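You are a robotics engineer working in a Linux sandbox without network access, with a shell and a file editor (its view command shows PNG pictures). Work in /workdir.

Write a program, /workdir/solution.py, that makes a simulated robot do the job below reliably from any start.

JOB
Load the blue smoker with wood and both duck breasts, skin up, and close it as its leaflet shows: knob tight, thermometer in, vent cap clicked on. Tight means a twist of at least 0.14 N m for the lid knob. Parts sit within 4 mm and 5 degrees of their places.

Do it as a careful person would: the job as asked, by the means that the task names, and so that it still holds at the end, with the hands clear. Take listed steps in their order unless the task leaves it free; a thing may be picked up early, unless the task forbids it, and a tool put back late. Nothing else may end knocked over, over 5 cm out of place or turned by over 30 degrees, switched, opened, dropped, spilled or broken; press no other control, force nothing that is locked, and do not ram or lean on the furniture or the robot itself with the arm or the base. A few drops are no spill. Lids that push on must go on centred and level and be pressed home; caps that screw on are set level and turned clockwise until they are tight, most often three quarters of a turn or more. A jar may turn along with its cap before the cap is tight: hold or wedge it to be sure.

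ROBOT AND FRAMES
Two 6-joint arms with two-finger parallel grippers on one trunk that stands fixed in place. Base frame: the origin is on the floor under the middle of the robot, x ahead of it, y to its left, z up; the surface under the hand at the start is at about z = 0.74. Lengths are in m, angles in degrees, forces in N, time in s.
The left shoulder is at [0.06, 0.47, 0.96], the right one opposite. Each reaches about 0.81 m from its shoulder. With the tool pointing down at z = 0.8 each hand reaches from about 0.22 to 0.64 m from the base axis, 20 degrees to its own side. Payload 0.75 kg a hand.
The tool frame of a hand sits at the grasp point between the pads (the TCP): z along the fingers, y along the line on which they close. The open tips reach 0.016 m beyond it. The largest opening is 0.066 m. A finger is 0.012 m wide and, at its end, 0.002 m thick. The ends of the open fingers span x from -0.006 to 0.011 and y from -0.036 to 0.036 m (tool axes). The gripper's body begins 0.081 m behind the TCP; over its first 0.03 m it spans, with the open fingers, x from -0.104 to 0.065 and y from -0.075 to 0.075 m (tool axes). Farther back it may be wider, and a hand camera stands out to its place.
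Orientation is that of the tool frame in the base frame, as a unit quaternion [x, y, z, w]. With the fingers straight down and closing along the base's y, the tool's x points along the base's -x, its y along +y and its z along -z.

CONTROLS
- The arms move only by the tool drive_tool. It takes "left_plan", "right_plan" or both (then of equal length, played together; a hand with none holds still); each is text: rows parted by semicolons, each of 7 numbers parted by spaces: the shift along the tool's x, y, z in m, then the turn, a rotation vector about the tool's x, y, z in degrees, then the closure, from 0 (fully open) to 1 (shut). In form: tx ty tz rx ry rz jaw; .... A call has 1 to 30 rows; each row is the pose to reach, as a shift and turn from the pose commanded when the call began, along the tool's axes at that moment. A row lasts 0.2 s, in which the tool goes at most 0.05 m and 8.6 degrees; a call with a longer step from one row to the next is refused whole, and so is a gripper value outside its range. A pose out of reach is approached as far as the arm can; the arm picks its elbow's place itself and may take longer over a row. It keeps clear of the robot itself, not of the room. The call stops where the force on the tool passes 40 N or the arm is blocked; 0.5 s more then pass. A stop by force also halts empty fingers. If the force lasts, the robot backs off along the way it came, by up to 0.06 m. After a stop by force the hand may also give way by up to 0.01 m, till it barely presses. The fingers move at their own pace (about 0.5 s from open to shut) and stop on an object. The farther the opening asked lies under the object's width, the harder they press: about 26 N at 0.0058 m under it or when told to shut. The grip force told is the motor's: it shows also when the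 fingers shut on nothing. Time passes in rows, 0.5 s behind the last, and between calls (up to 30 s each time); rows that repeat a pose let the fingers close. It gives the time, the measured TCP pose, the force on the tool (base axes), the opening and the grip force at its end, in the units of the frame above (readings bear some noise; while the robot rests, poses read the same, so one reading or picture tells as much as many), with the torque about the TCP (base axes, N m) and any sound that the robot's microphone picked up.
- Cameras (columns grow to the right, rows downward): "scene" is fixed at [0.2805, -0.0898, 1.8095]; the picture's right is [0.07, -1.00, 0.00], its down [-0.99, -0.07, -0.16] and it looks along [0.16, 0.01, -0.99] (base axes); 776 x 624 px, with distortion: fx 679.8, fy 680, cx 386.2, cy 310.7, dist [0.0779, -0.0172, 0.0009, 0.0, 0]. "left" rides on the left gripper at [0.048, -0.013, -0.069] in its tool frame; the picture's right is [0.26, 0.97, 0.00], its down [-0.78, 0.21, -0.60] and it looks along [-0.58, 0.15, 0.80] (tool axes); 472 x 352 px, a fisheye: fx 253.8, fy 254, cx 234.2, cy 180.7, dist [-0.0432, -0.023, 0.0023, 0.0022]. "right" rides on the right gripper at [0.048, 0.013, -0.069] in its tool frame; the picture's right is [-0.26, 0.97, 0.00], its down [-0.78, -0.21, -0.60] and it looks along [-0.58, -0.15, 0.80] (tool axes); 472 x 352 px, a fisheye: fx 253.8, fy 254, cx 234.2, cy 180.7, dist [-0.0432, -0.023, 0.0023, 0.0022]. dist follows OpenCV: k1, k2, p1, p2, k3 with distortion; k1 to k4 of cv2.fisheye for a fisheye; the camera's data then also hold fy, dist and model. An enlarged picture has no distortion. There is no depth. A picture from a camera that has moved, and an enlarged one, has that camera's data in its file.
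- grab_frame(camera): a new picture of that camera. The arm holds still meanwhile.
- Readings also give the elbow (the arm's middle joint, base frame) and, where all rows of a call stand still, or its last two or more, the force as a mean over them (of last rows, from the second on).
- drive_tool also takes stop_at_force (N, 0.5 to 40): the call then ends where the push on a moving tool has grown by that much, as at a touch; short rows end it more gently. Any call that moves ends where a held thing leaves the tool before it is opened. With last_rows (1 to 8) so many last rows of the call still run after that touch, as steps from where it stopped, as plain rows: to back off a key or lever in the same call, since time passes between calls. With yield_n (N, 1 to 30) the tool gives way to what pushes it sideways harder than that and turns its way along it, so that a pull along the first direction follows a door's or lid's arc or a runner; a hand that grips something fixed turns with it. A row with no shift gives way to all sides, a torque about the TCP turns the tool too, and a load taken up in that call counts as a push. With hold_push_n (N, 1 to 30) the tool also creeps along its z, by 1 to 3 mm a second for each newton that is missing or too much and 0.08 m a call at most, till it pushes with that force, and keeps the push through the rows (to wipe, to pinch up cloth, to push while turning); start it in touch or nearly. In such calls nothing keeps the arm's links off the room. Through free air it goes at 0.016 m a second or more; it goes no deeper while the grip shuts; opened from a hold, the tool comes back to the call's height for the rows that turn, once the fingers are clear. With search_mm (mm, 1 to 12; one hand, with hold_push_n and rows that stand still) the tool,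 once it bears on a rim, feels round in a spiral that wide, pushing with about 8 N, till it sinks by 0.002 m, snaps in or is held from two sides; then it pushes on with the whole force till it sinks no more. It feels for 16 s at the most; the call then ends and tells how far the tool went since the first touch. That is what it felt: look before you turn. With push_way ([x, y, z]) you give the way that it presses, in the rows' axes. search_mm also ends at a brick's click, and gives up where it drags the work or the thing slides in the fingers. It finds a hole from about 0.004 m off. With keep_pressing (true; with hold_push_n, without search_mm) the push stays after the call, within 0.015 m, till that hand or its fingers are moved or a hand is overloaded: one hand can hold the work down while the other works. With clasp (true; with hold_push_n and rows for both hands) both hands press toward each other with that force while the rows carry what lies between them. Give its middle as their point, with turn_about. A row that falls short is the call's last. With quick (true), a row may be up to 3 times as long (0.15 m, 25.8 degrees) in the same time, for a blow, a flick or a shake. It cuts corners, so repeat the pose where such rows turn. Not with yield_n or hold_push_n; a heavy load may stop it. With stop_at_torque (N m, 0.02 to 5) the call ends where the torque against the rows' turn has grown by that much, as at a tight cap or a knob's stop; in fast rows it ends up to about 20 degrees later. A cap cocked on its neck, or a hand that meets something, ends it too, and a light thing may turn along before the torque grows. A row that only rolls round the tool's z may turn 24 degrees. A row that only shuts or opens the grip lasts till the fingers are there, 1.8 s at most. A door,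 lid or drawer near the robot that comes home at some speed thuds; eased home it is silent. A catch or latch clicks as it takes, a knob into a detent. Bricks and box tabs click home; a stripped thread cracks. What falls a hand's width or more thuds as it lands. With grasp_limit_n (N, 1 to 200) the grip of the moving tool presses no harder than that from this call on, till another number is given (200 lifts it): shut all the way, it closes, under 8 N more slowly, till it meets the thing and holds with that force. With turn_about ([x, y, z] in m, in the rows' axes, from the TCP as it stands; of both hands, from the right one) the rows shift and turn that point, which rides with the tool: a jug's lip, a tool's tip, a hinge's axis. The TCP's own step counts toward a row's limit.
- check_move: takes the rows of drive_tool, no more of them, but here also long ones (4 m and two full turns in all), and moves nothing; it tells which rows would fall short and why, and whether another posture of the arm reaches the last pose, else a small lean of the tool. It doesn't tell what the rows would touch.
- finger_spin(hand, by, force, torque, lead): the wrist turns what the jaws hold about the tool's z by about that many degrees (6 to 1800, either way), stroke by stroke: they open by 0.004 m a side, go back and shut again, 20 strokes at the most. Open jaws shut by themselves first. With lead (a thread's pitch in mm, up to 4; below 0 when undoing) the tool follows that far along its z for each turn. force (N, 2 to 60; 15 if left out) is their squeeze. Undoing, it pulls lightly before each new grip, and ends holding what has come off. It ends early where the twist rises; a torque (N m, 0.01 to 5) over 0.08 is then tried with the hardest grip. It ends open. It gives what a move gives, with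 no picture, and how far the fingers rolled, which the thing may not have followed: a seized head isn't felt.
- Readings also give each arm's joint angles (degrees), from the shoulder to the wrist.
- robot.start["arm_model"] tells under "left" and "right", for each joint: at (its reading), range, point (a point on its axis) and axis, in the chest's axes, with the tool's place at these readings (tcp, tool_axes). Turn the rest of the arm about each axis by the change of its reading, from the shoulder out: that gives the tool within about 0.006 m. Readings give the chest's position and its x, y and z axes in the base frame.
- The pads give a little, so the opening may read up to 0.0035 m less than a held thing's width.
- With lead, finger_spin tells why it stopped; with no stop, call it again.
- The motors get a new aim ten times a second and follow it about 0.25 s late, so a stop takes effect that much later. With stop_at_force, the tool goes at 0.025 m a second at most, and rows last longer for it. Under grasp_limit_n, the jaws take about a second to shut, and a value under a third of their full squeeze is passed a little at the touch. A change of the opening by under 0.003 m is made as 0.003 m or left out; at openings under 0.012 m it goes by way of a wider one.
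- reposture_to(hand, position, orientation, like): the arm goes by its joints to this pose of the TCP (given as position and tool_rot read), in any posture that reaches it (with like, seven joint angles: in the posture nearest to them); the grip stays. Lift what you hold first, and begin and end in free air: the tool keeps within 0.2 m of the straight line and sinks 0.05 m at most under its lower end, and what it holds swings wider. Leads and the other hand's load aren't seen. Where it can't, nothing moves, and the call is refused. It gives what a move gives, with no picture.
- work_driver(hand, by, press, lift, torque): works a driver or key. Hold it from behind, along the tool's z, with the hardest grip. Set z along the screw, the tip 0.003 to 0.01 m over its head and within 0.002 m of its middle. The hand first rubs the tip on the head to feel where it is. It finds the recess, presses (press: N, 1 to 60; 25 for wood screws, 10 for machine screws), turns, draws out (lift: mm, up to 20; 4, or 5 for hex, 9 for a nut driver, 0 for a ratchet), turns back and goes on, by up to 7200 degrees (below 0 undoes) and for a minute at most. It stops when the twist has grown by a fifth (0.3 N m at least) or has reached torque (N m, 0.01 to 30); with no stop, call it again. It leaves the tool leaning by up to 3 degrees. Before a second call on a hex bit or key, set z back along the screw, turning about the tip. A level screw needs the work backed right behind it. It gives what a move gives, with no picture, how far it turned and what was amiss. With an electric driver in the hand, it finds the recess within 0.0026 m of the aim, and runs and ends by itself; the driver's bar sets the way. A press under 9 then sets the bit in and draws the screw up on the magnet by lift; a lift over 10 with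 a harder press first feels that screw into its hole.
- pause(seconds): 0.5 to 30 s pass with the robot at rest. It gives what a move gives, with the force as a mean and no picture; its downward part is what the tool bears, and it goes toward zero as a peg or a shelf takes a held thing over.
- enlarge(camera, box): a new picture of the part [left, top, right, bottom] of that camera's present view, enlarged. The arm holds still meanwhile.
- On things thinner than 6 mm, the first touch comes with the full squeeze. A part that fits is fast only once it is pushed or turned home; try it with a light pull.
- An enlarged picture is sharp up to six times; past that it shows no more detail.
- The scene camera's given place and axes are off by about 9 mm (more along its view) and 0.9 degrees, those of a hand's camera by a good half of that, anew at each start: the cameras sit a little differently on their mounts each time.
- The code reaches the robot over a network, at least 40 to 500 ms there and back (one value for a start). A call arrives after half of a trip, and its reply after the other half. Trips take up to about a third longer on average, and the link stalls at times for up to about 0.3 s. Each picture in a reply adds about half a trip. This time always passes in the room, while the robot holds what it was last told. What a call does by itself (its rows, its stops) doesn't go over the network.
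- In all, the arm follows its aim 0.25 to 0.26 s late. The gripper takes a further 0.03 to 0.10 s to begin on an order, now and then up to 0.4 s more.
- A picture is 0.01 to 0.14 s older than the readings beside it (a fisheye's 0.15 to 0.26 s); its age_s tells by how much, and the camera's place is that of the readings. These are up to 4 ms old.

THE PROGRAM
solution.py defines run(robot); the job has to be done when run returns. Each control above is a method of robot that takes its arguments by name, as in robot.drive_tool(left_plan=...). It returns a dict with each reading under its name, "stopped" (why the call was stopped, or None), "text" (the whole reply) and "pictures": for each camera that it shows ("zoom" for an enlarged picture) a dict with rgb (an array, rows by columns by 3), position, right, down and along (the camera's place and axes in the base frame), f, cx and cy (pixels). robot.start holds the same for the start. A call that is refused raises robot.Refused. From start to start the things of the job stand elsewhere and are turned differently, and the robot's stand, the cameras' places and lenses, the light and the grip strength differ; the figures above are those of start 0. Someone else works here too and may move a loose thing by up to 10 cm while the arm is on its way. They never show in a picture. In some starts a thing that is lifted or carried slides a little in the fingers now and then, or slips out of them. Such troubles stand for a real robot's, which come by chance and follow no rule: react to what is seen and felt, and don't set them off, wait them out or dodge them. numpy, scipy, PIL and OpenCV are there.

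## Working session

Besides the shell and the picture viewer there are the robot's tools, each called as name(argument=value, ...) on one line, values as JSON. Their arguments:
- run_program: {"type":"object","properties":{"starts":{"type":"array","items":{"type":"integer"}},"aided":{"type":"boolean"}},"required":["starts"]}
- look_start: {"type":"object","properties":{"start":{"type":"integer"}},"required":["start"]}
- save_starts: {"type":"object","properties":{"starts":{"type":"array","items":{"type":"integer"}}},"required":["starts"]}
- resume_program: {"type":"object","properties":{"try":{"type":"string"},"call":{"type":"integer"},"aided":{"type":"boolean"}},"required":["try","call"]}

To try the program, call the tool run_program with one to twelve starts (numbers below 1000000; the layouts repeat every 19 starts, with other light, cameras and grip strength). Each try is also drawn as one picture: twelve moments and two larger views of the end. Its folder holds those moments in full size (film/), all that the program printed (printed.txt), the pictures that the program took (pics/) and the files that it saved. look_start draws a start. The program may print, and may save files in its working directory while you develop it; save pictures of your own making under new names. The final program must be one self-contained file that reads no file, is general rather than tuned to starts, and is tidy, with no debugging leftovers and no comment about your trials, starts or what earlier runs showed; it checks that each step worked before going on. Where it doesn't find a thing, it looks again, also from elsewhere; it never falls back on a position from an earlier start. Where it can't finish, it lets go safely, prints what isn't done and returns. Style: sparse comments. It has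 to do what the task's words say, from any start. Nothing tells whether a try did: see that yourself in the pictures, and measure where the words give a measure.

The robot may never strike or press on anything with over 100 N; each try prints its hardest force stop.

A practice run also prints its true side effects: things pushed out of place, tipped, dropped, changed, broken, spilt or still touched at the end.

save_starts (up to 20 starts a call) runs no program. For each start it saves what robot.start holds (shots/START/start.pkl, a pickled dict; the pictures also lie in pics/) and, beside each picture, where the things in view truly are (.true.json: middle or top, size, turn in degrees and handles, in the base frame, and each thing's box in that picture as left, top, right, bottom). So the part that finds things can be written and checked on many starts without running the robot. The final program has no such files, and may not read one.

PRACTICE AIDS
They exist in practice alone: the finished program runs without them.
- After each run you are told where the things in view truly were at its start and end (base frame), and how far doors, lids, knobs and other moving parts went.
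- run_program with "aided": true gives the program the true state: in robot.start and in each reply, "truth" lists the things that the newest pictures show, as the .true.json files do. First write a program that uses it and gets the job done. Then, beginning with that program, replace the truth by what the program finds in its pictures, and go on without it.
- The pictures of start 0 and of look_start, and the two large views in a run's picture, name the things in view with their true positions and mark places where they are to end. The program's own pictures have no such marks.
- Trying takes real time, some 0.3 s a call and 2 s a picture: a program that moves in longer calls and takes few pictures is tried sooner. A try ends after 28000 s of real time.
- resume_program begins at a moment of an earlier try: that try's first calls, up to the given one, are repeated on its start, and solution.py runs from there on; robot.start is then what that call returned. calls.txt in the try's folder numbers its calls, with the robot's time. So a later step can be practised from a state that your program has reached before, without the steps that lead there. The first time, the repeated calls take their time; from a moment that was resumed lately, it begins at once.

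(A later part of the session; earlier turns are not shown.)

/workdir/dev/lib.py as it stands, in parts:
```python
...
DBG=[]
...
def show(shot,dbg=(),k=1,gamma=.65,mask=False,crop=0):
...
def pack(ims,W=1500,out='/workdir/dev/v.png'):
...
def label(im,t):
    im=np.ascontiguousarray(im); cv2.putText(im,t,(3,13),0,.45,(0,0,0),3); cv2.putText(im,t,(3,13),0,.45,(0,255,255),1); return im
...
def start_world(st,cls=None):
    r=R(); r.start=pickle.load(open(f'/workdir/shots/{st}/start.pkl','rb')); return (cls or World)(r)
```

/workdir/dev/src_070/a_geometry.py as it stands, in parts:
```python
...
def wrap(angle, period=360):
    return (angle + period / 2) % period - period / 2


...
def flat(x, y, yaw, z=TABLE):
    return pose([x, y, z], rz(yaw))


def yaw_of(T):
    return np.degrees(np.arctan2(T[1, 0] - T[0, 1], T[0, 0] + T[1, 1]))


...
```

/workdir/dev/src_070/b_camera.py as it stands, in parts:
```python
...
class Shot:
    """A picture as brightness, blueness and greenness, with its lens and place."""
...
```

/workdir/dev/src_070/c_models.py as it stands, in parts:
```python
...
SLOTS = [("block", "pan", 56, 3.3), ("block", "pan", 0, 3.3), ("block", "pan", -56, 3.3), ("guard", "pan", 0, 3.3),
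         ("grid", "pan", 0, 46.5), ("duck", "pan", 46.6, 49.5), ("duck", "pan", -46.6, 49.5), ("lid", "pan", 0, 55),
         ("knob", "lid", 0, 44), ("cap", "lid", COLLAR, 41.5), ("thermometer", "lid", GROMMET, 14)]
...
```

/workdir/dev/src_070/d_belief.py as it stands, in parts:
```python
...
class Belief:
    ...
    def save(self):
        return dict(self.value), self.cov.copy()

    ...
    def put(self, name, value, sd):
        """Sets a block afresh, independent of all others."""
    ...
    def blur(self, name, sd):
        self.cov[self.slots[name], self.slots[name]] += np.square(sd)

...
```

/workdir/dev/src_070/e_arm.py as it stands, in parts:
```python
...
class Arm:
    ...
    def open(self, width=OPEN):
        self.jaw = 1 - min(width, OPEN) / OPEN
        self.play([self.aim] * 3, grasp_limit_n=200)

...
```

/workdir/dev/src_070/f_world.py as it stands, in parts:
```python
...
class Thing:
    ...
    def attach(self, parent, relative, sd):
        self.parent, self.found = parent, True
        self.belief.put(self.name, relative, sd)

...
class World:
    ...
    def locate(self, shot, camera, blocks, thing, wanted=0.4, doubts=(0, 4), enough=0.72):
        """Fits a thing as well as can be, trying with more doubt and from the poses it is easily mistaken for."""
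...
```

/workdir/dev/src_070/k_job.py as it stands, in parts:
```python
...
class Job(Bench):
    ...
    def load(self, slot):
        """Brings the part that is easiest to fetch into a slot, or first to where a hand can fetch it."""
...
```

View /workdir/dev/v.png

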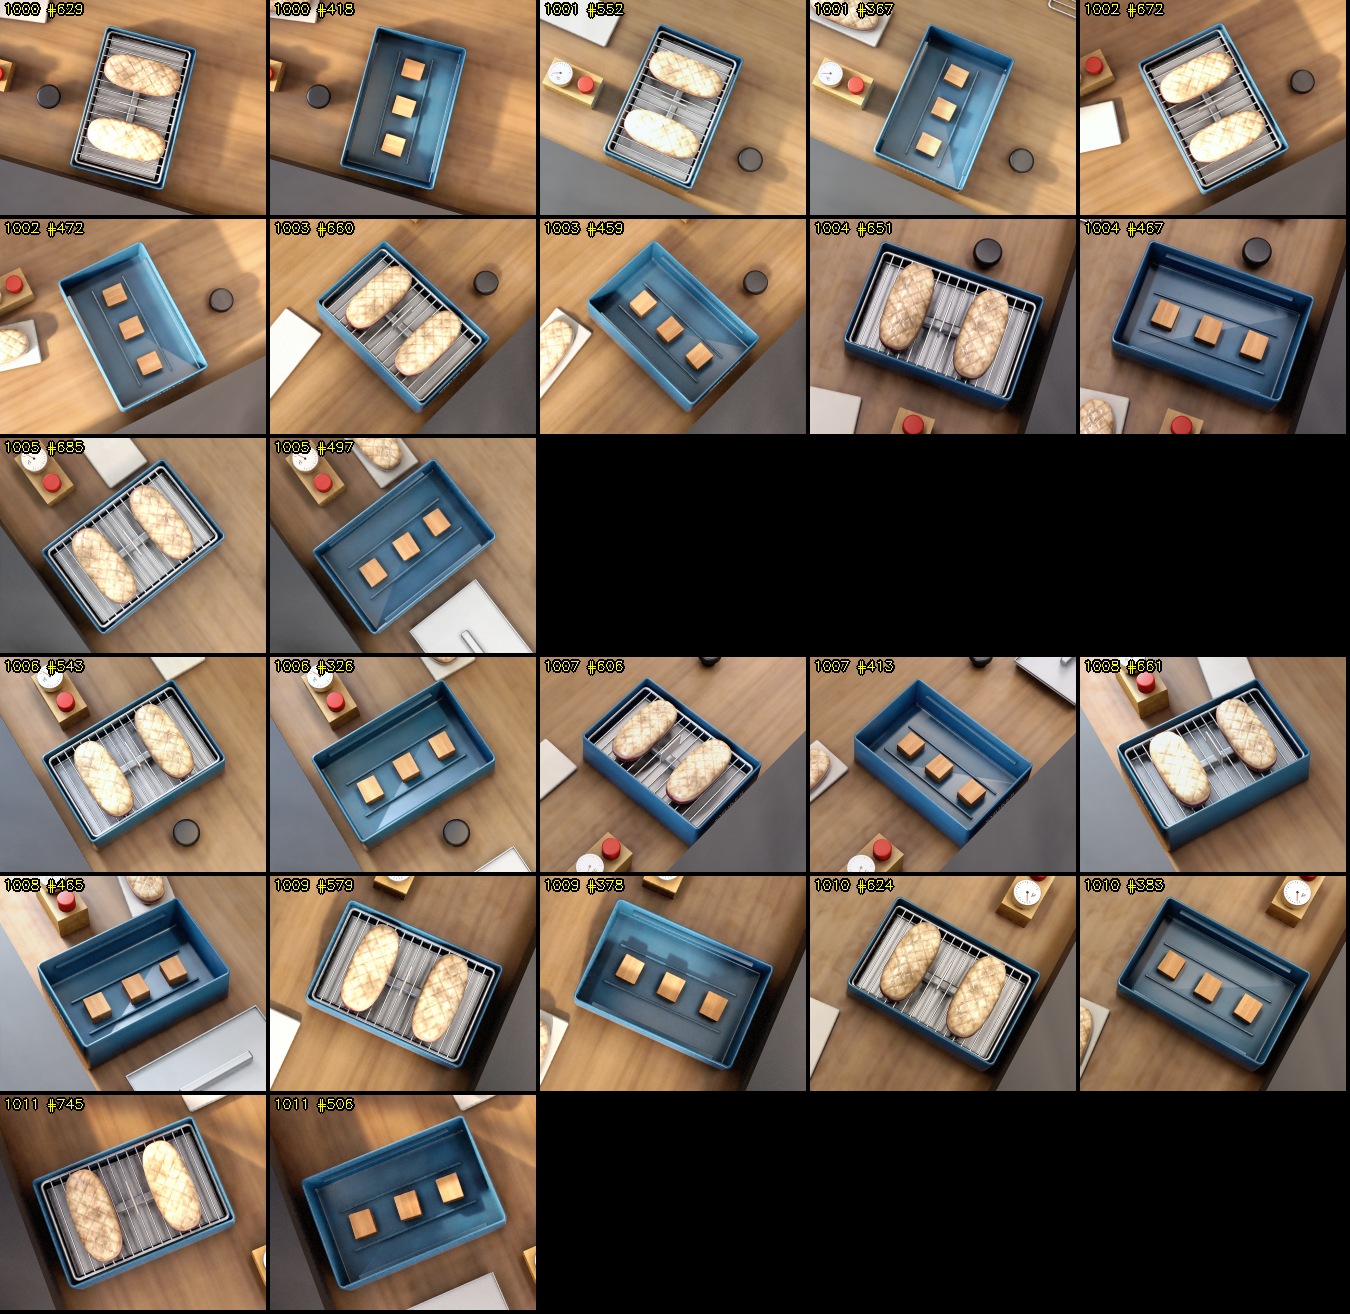

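```bash
cd /workdir; ls; cmp solution.py dev/final_070.py && echo same; wc -l solution.py; cat dev/inside.py
```

```text
dev
pics
runs
shots
solution.py
src
start0
same
2478 solution.py
# inside.py PREFIX : measures the parts in the pan on the enlarged pictures of an unaided run
from lib import *
import os
from PIL import Image
def data_of(f):
    d=json.load(open(f[:-4]+'.json')); d['rgb']=np.array(Image.open(f).convert('RGB')); return d
def measure(s,c,sorts,below):
    w=start_world(0); w.scene_mount=s.T.copy(); w.belief.put('scene',np.eye(4),[.01]*6)
    for n in ('cap','thermometer'): w.things[n].found=False
    pan=w.things['pan']; pan.attach(None,flat(c[0],c[1],-90),[6,6,10,.7,.7,3]); parts=[]; cnt={}
    for slot in SLOTS[:7]:
        cnt[slot[0]]=cnt.get(slot[0],0)+1; th=w.things[slot[0]+(' %d'%cnt[slot[0]] if slot[0] in('block','duck') else '')]
        if slot[0] in sorts+below: th.attach(pan,flat(0,slot[2],0,slot[3]),[.01]*6); th.slot=slot
        if slot[0] in sorts: parts.append(th)
    if not w.locate(s,w.scene_camera,['scene'],pan,.3): return None
    w.locate(s,w.scene_camera,['scene'],pan,.3); out=[]
    for th in parts:
        w.belief.blur(th.name,[2.5,2.5,0,0,0,2]); sh=w.locate(s,w.scene_camera,['scene'],th,.3); T=w.belief[th.name]
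        out.append((sh,np.hypot(T[0,3],T[1,3]-th.slot[2]),abs(wrap(yaw_of(T),180))))
    DBG.clear(); return out
ims=[]
for d in sorted(sum((glob.glob(f'/workdir/runs/{p}*') for p in sys.argv[2:]),[])):
    P=sorted((int(os.path.basename(f).split('_')[0]),os.path.basename(f).split('_')[1][:-4],f) for f in glob.glob(d+'/pics/*.png')); zs=[]
    for i,(n,cam,f) in enumerate(P):
        k=i
        while P[k][1]=='zoom': k-=1
        if cam!='zoom' or P[k][1]!='scene' or (i+1<len(P) and P[i+1][1]=='zoom'): continue
        s=Shot(data_of(f)); ray=s.T[:3,:3]@[(s.size[0]/2-s.lens['cx'])/s.lens['f'],(s.size[1]/2-s.lens['cy'])/s.lens['f'],1]
        c=s.T[:3,3]+ray*(775-s.T[2,3])/ray[2]
        if abs(c[0]-298)<35 and s.size.max()/s.lens['f']>.2: zs.append((n,s,c))
    line=d[-4:]; stop=len(zs)
    for sorts,below,least in ((('duck',),('grid','guard'),.42),(('grid',),('guard',),.45),(('guard',),(),.6),(('block',),(),.5)):
        for i in range(stop-1,-1,-1):
            n,s,c=zs[i]; T=s.T.copy(); m=measure(s,c,sorts,below); s.T=T
            if m and min(x[0] for x in m)>least:
                line+='  %s #%d '%(sorts[0],n)+' '.join('%.1f/%.0f'%x[1:] for x in m); stop=i-(sorts[0]=='duck')
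                if sorts[0] in('duck','block'): ims.append(label(show(s,(),215/s.size[1],.8),'%s #%d'%(d[-4:],n)))
                break
        else: line+='  %s NOT FOUND'%sorts[0]
    print(line,flush=True)
pack(ims,1500,sys.argv[1])
```

```bash
cd /workdir; ls runs | tail -30; ls runs/070*1009*/pics | awk -F_ '$1>480 && $1<520' | tr '\n' ' '; echo; ls runs/070*1011*/pics | awk -F_ '$1>625 && $1<670' | tr '\n' ' '; cat runs/070*1009*/printed.txt | tail -20; cat runs/070*1011*/printed.txt | tail; cat runs/070*1006*/printed.txt; cat runs/070*1010*/printed.txt
```

```text
068_start275
068_start277
068_start278
068_start279
068_start280
068_start281
069_start282
069_start283
069_start284
069_start285
069_start286
069_start287
069_start288
069_start289
069_start290
069_start291
069_start295
069_start310
070_start1000
070_start1001
070_start1002
070_start1003
070_start1004
070_start1005
070_start1006
070_start1007
070_start1008
070_start1009
070_start1010
070_start1011
481_right.json 481_right.png 482_zoom.json 482_zoom.png 484_right.json 484_right.png 485_zoom.json 485_zoom.png 491_right.json 491_right.png 495_right.json 495_right.png 499_scene.json 499_scene.png 500_zoom.json 500_zoom.png 503_left.json 503_left.png 505_left.json 505_left.png 507_left.json 507_left.png 510_left.json 510_left.png 513_left.json 513_left.png 516_left.json 516_left.png 517_zoom.json 517_zoom.png 519_left.json 519_left.png 
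626_right.json 626_right.png 627_zoom.json 627_zoom.png 632_right.json 632_right.png 633_zoom.json 633_zoom.png 639_right.json 639_right.png 643_right.json 643_right.png 646_scene.json 646_scene.png 647_zoom.json 647_zoom.png 650_left.json 650_left.png 652_left.json 652_left.png 654_left.json 654_left.png 657_left.json 657_left.png 660_left.json 660_left.png 663_left.json 663_left.png 664_zoom.json 664_zoom.png 666_left.json 666_left.png 667_zoom.json 667_zoom.png 669_left.json 669_left.png The smoker is loaded and closed.
Setback: the block stands otherwise than planned.
Setback: the block stands otherwise than planned.
The smoker is loaded and closed.
Setback: the right arm stopped: stopped in row 6 (right hand): the held thing left the tool; the commanded pose is now the measured one.
The smoker is loaded and closed.
Setback: the left arm stopped: stopped in row 10 (left hand): the held thing left the tool; the commanded pose is now the measured one.
The smoker is loaded and closed.
```

```bash
cd /workdir; cat dev/lib.py | head -120
```

```text
import glob,pickle,sys,json
DBG=[]
for _f in sorted(glob.glob('/workdir/src/[a-y]_*.py')): exec(compile(open(_f).read(),_f,'exec'))
np.set_printoptions(precision=2,suppress=True,linewidth=170)
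NAMES={'smoker pan':'pan','cherry wood block':'block','drip guard':'guard','wire smoker grid':'grid','cured duck breast':'duck','smoker lid':'lid','lid thermometer':'thermometer','lid knob':'knob','vent cap':'cap','thermometer stand':'stand','narrow meat board':'board'}
def tpose(t): return flat(t['centre'][0]*1000,t['centre'][1]*1000,t['yaw'],t['foot_top_z'][0]*1000)
def readT(r,h): return pose(np.array(r[h+'_position'])*1000,Rotation.from_quat(r[h+'_tool_rot']).as_matrix())
def readq(r,h):
    side=1 if h=='left' else -1
    q=np.array(r[h+'_joint angles'])[[0,1,3,4,5,6]]*[-side,1,1,-side,1,-side]
    J=jacobian(side,q)/.04; e=between(fk(side,q),readT(r,h))/.04
    return q+np.linalg.solve(J.T@J+np.eye(6)/.035**2,J.T@e)
def show(shot,dbg=(),k=1,gamma=.65,mask=False,crop=0):
    im=(255*(shot.lens['rgb'][:,:,::-1]/255)**gamma).astype('u1')
    if mask: im[shot.free==0]=im[shot.free==0]//2+np.array([60,0,60],'u1')
    im=cv2.resize(im,None,fx=k,fy=k,interpolation=cv2.INTER_CUBIC if k>1 else cv2.INTER_AREA); U=[]
    for s,u,w in dbg:
        if s is not shot: continue
        U.append(u)
        for x,a in zip(u,w): cv2.circle(im,(int((x[0]+.5)*k*8-4),int((x[1]+.5)*k*8-4)),8,(0,255,0) if a>.3 else (0,0,255),-1,cv2.LINE_AA,3)
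    if crop and U:
        U=np.vstack(U)*k; lo=np.maximum(0,U.min(0)-crop).astype(int); hi=(U.max(0)+crop).astype(int); im=im[lo[1]:hi[1],lo[0]:hi[0]]
    return im
def pack(ims,W=1500,out='/workdir/dev/v.png'):
    rows=[];cur=[]
    for i in ims:
        if cur and sum(x.shape[1]+4 for x in cur)+i.shape[1]>W: rows.append(cur);cur=[]
        cur.append(i)
    rows.append(cur); o=[]
    for r in rows:
        H=max(x.shape[0] for x in r); o.append(np.hstack([np.pad(x,((0,H+4-x.shape[0]),(0,4),(0,0))) for x in r]))
    W=max(m.shape[1] for m in o); cv2.imwrite(out,np.vstack([np.pad(m,((0,0),(0,W-m.shape[1]),(0,0))) for m in o]))
def label(im,t):
    im=np.ascontiguousarray(im); cv2.putText(im,t,(3,13),0,.45,(0,0,0),3); cv2.putText(im,t,(3,13),0,.45,(0,255,255),1); return im
exec(open('/workdir/dev/devpre.py').read())
VERB=[0]; np.set_printoptions(precision=2)
def trace(*a):
    if VERB[0]: print(*a)
def keep(shot): pass
World.focus=None
class R: pass
def start_world(st,cls=None):
    r=R(); r.start=pickle.load(open(f'/workdir/shots/{st}/start.pkl','rb')); return (cls or World)(r)
```

```bash
cd /workdir; python3 -c "
from PIL import Image
import numpy as np
ims=[Image.open(f).convert('RGB') for f in ['runs/070_start1009/pics/500_zoom.png','runs/070_start1011/pics/647_zoom.png']]
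print([i.size for i in ims])
W=sum(i.size[0] for i in ims);H=max(i.size[1] for i in ims)
o=Image.new('RGB',(W,H));x=0
for i in ims:
    a=(255*(np.array(i)/255)**.7).astype('u1'); o.paste(Image.fromarray(a),(x,0));x+=i.size[0]
o.save('dev/v.png')
"
```

```text
[(776, 628), (776, 628)]
```

View /workdir/dev/v.png

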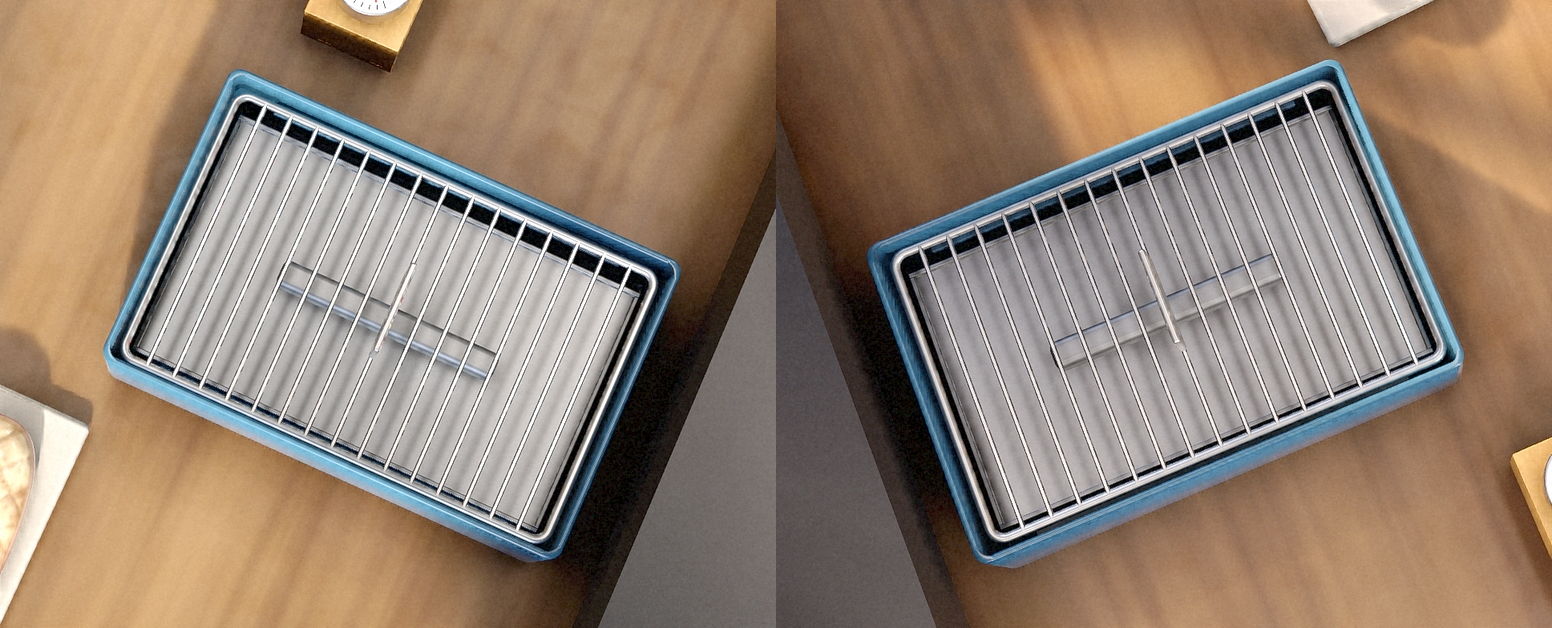

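```bash
cd /workdir/dev; cat > gridchk.py <<'E'
from lib import *
from PIL import Image
def data_of(f):
    d=json.load(open(f[:-4]+'.json')); d['rgb']=np.array(Image.open(f).convert('RGB')); return d
ims=[]
for f in ['../runs/070_start1009/pics/500_zoom.png','../runs/070_start1011/pics/647_zoom.png']:
  for sig in (2.5,1.0):
    s=Shot(data_of(f)); ray=s.T[:3,:3]@[(s.size[0]/2-s.lens['cx'])/s.lens['f'],(s.size[1]/2-s.lens['cy'])/s.lens['f'],1]
    c=s.T[:3,3]+ray*(775-s.T[2,3])/ray[2]
    w=start_world(0); w.scene_mount=s.T.copy(); w.belief.put('scene',np.eye(4),[.01]*6)
    for n in ('cap','thermometer'): w.things[n].found=False
    pan=w.things['pan']; pan.attach(None,flat(c[0],c[1],-90),[6,6,10,.7,.7,3])
    for slot in SLOTS[:7]:
        if slot[0] in('grid','guard'):
            th=w.things[slot[0]]; th.attach(pan,flat(0,slot[2],0,slot[3]),[.01]*6); th.slot=slot
    DBG.clear()
    a=w.locate(s,w.scene_camera,['scene'],pan,.3); DBG.clear(); b=w.locate(s,w.scene_camera,['scene'],pan,.3)
    th=w.things['grid']; w.belief.blur('grid',[sig,sig,0,0,0,2]); sh=w.locate(s,w.scene_camera,['scene'],th,.3); T=w.belief['grid']
    print(f[-25:],sig,'pan',a,b,w.belief['pan'][:3,3],'grid',sh,T[:3,3],wrap(yaw_of(T),180))
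    ims.append(label(show(s,list(DBG),1,.8),f[-22:]+' %.1f'%sig))
pack(ims,1600)
E
python3 gridchk.py
```

```text
art1009/pics/500_zoom.png 2.5 pan 0.8819872558813406 0.8853066998220779 [300.31 -19.18 742.94] grid 0.5080713504608316 [ 4.93 -0.09 48.5 ] -0.2780337641441264
art1009/pics/500_zoom.png 1.0 pan 0.8819872558813406 0.8853066998220779 [300.24 -19.23 742.68] grid 0.46810380164822973 [ 0.08 -0.22 46.5 ] -0.009623031269015314
art1011/pics/647_zoom.png 2.5 pan 0.902435869355157 0.9023303795227475 [320.21 -45.95 746.37] grid 0.5001563987000015 [-6.33  0.28 48.5 ] 0.13142071698830193
art1011/pics/647_zoom.png 1.0 pan 0.902435869355157 0.9023303795227475 [320.15 -45.88 746.32] grid 0.42178061275267564 [-1.27  0.05 46.5 ] -0.06355740842110436
```

View /workdir/dev/v.png

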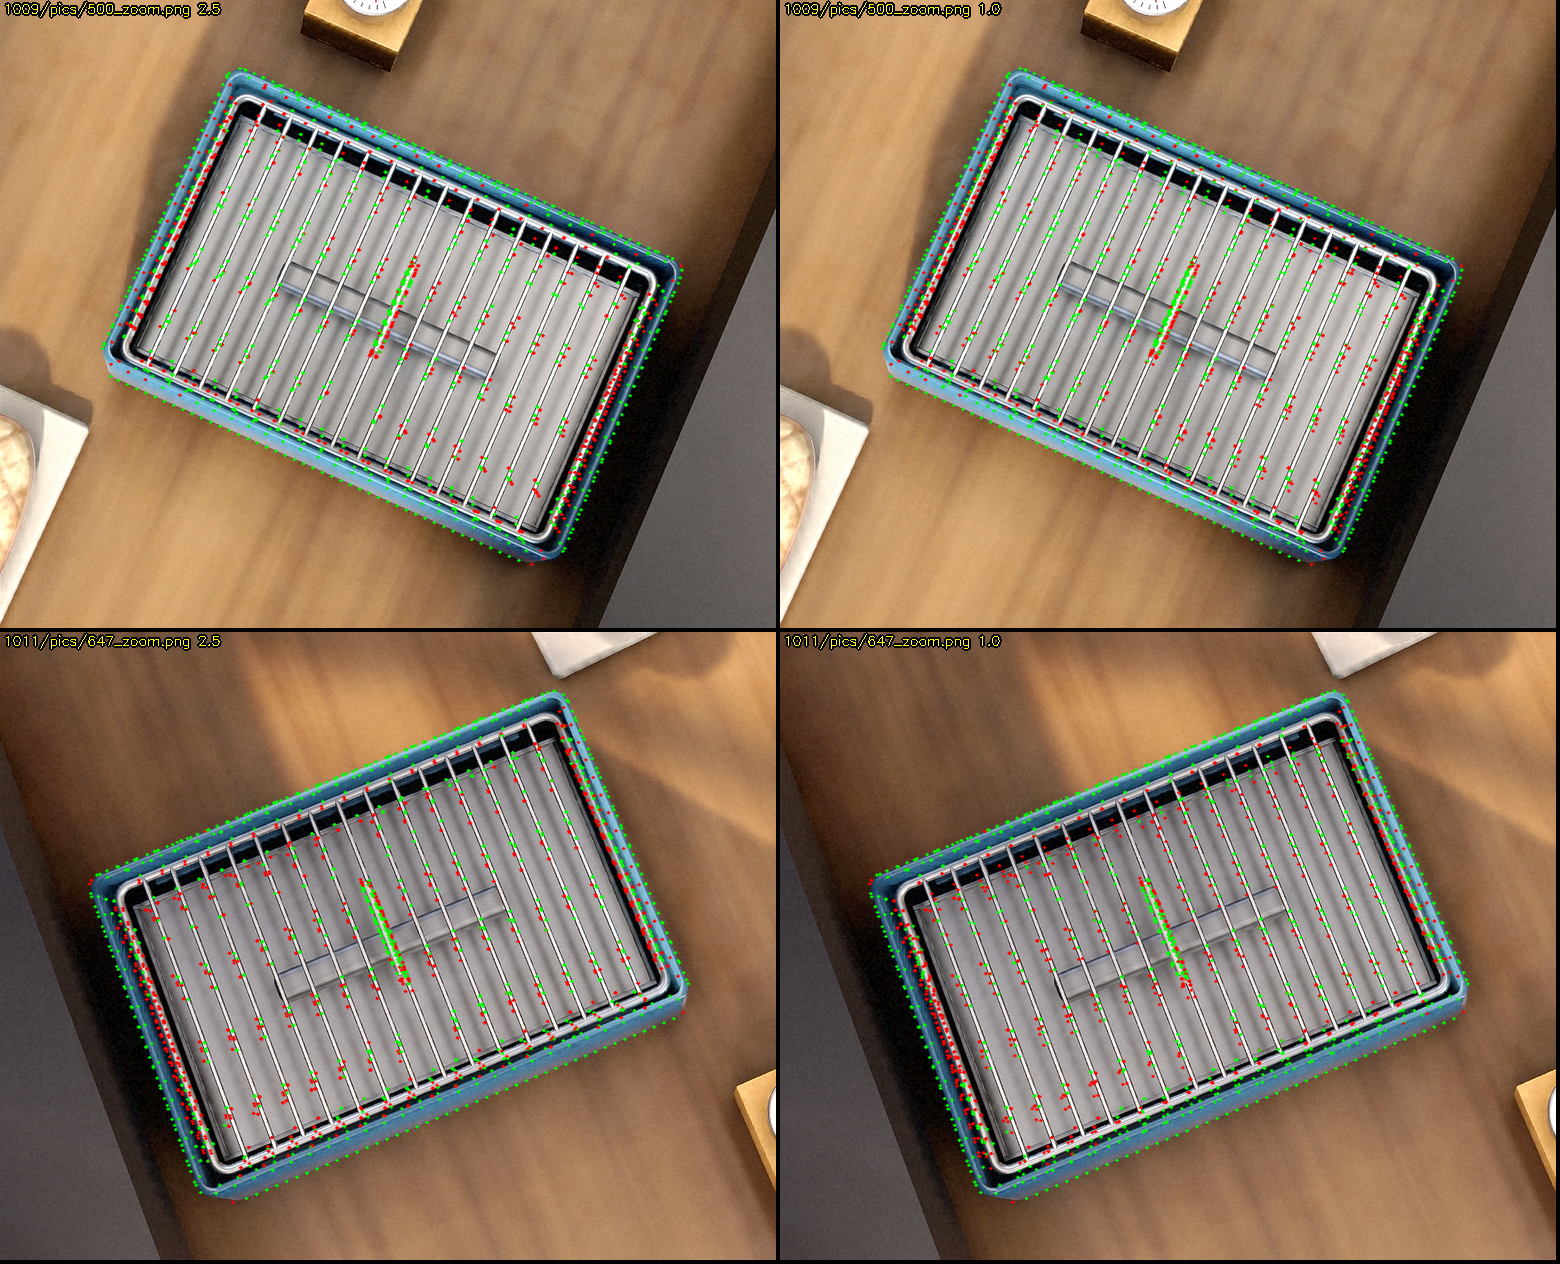

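```bash
cd /workdir/dev; grep -n "def project\|def pixels\|class Shot" -A14 ../src/*.py | head -70
```

```text
../src/b_camera.py:10:class Shot:
../src/b_camera.py-11-    """A picture as brightness, blueness and greenness, with its lens and place."""
../src/b_camera.py-12-
../src/b_camera.py-13-    def __init__(self, data):
../src/b_camera.py-14-        self.lens = data
../src/b_camera.py-15-        u, _, v = np.linalg.svd(np.c_[data["right"], data["down"], data["along"]])
../src/b_camera.py-16-        self.T = pose(np.array(data["position"]) * 1000, u @ v)
../src/b_camera.py-17-        self.size = np.array(data["rgb"].shape[1::-1])
../src/b_camera.py-18-        r, g, b = np.moveaxis(cv2.GaussianBlur(data["rgb"].astype("f4"), (0, 0), 0.7), 2, 0)
../src/b_camera.py-19-        total = r + g + b + 30
../src/b_camera.py-20-        self.tones = np.dstack([np.log(total) / 2, 1.5 * (b - r) / total, (2 * g - r - b) / total])
../src/b_camera.py-21-        self.free = np.pad(np.ones(self.size[::-1] - 6, "u1"), 3)
../src/b_camera.py-22-        self.fisheye = data.get("model") == "fisheye"
../src/b_camera.py-23-        if self.fisheye:
../src/b_camera.py-24-            y, x = np.mgrid[:self.size[1], :self.size[0]]
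--
../src/b_camera.py:29:    def project(self, points):
../src/b_camera.py-30-        lens = self.lens
../src/b_camera.py-31-        x, y, z = np.moveaxis((np.asarray(points, float) - self.T[:3, 3]) @ self.T[:3, :3], -1, 0)
../src/b_camera.py-32-        if self.fisheye:
../src/b_camera.py-33-            r = np.hypot(x, y) + 1e-9
../src/b_camera.py-34-            t, k = np.arctan2(r, z), lens["dist"]
../src/b_camera.py-35-            q = np.minimum(t * t, 2)
../src/b_camera.py-36-            gain = t * (1 + q * (k[0] + q * (k[1] + q * (k[2] + q * k[3])))) / r
../src/b_camera.py-37-            a, b = x * gain, y * gain
../src/b_camera.py-38-        else:
../src/b_camera.py-39-            a, b = x / np.maximum(z, 1), y / np.maximum(z, 1)
../src/b_camera.py-40-            if "dist" in lens:
../src/b_camera.py-41-                q, k = np.minimum(a * a + b * b, 2), lens["dist"]
../src/b_camera.py-42-                gain = 1 + q * (k[0] + q * (k[1] + q * k[4]))
../src/b_camera.py-43-                a, b = (a * gain + 2 * k[2] * a * b + k[3] * (q + 2 * a * a),
```

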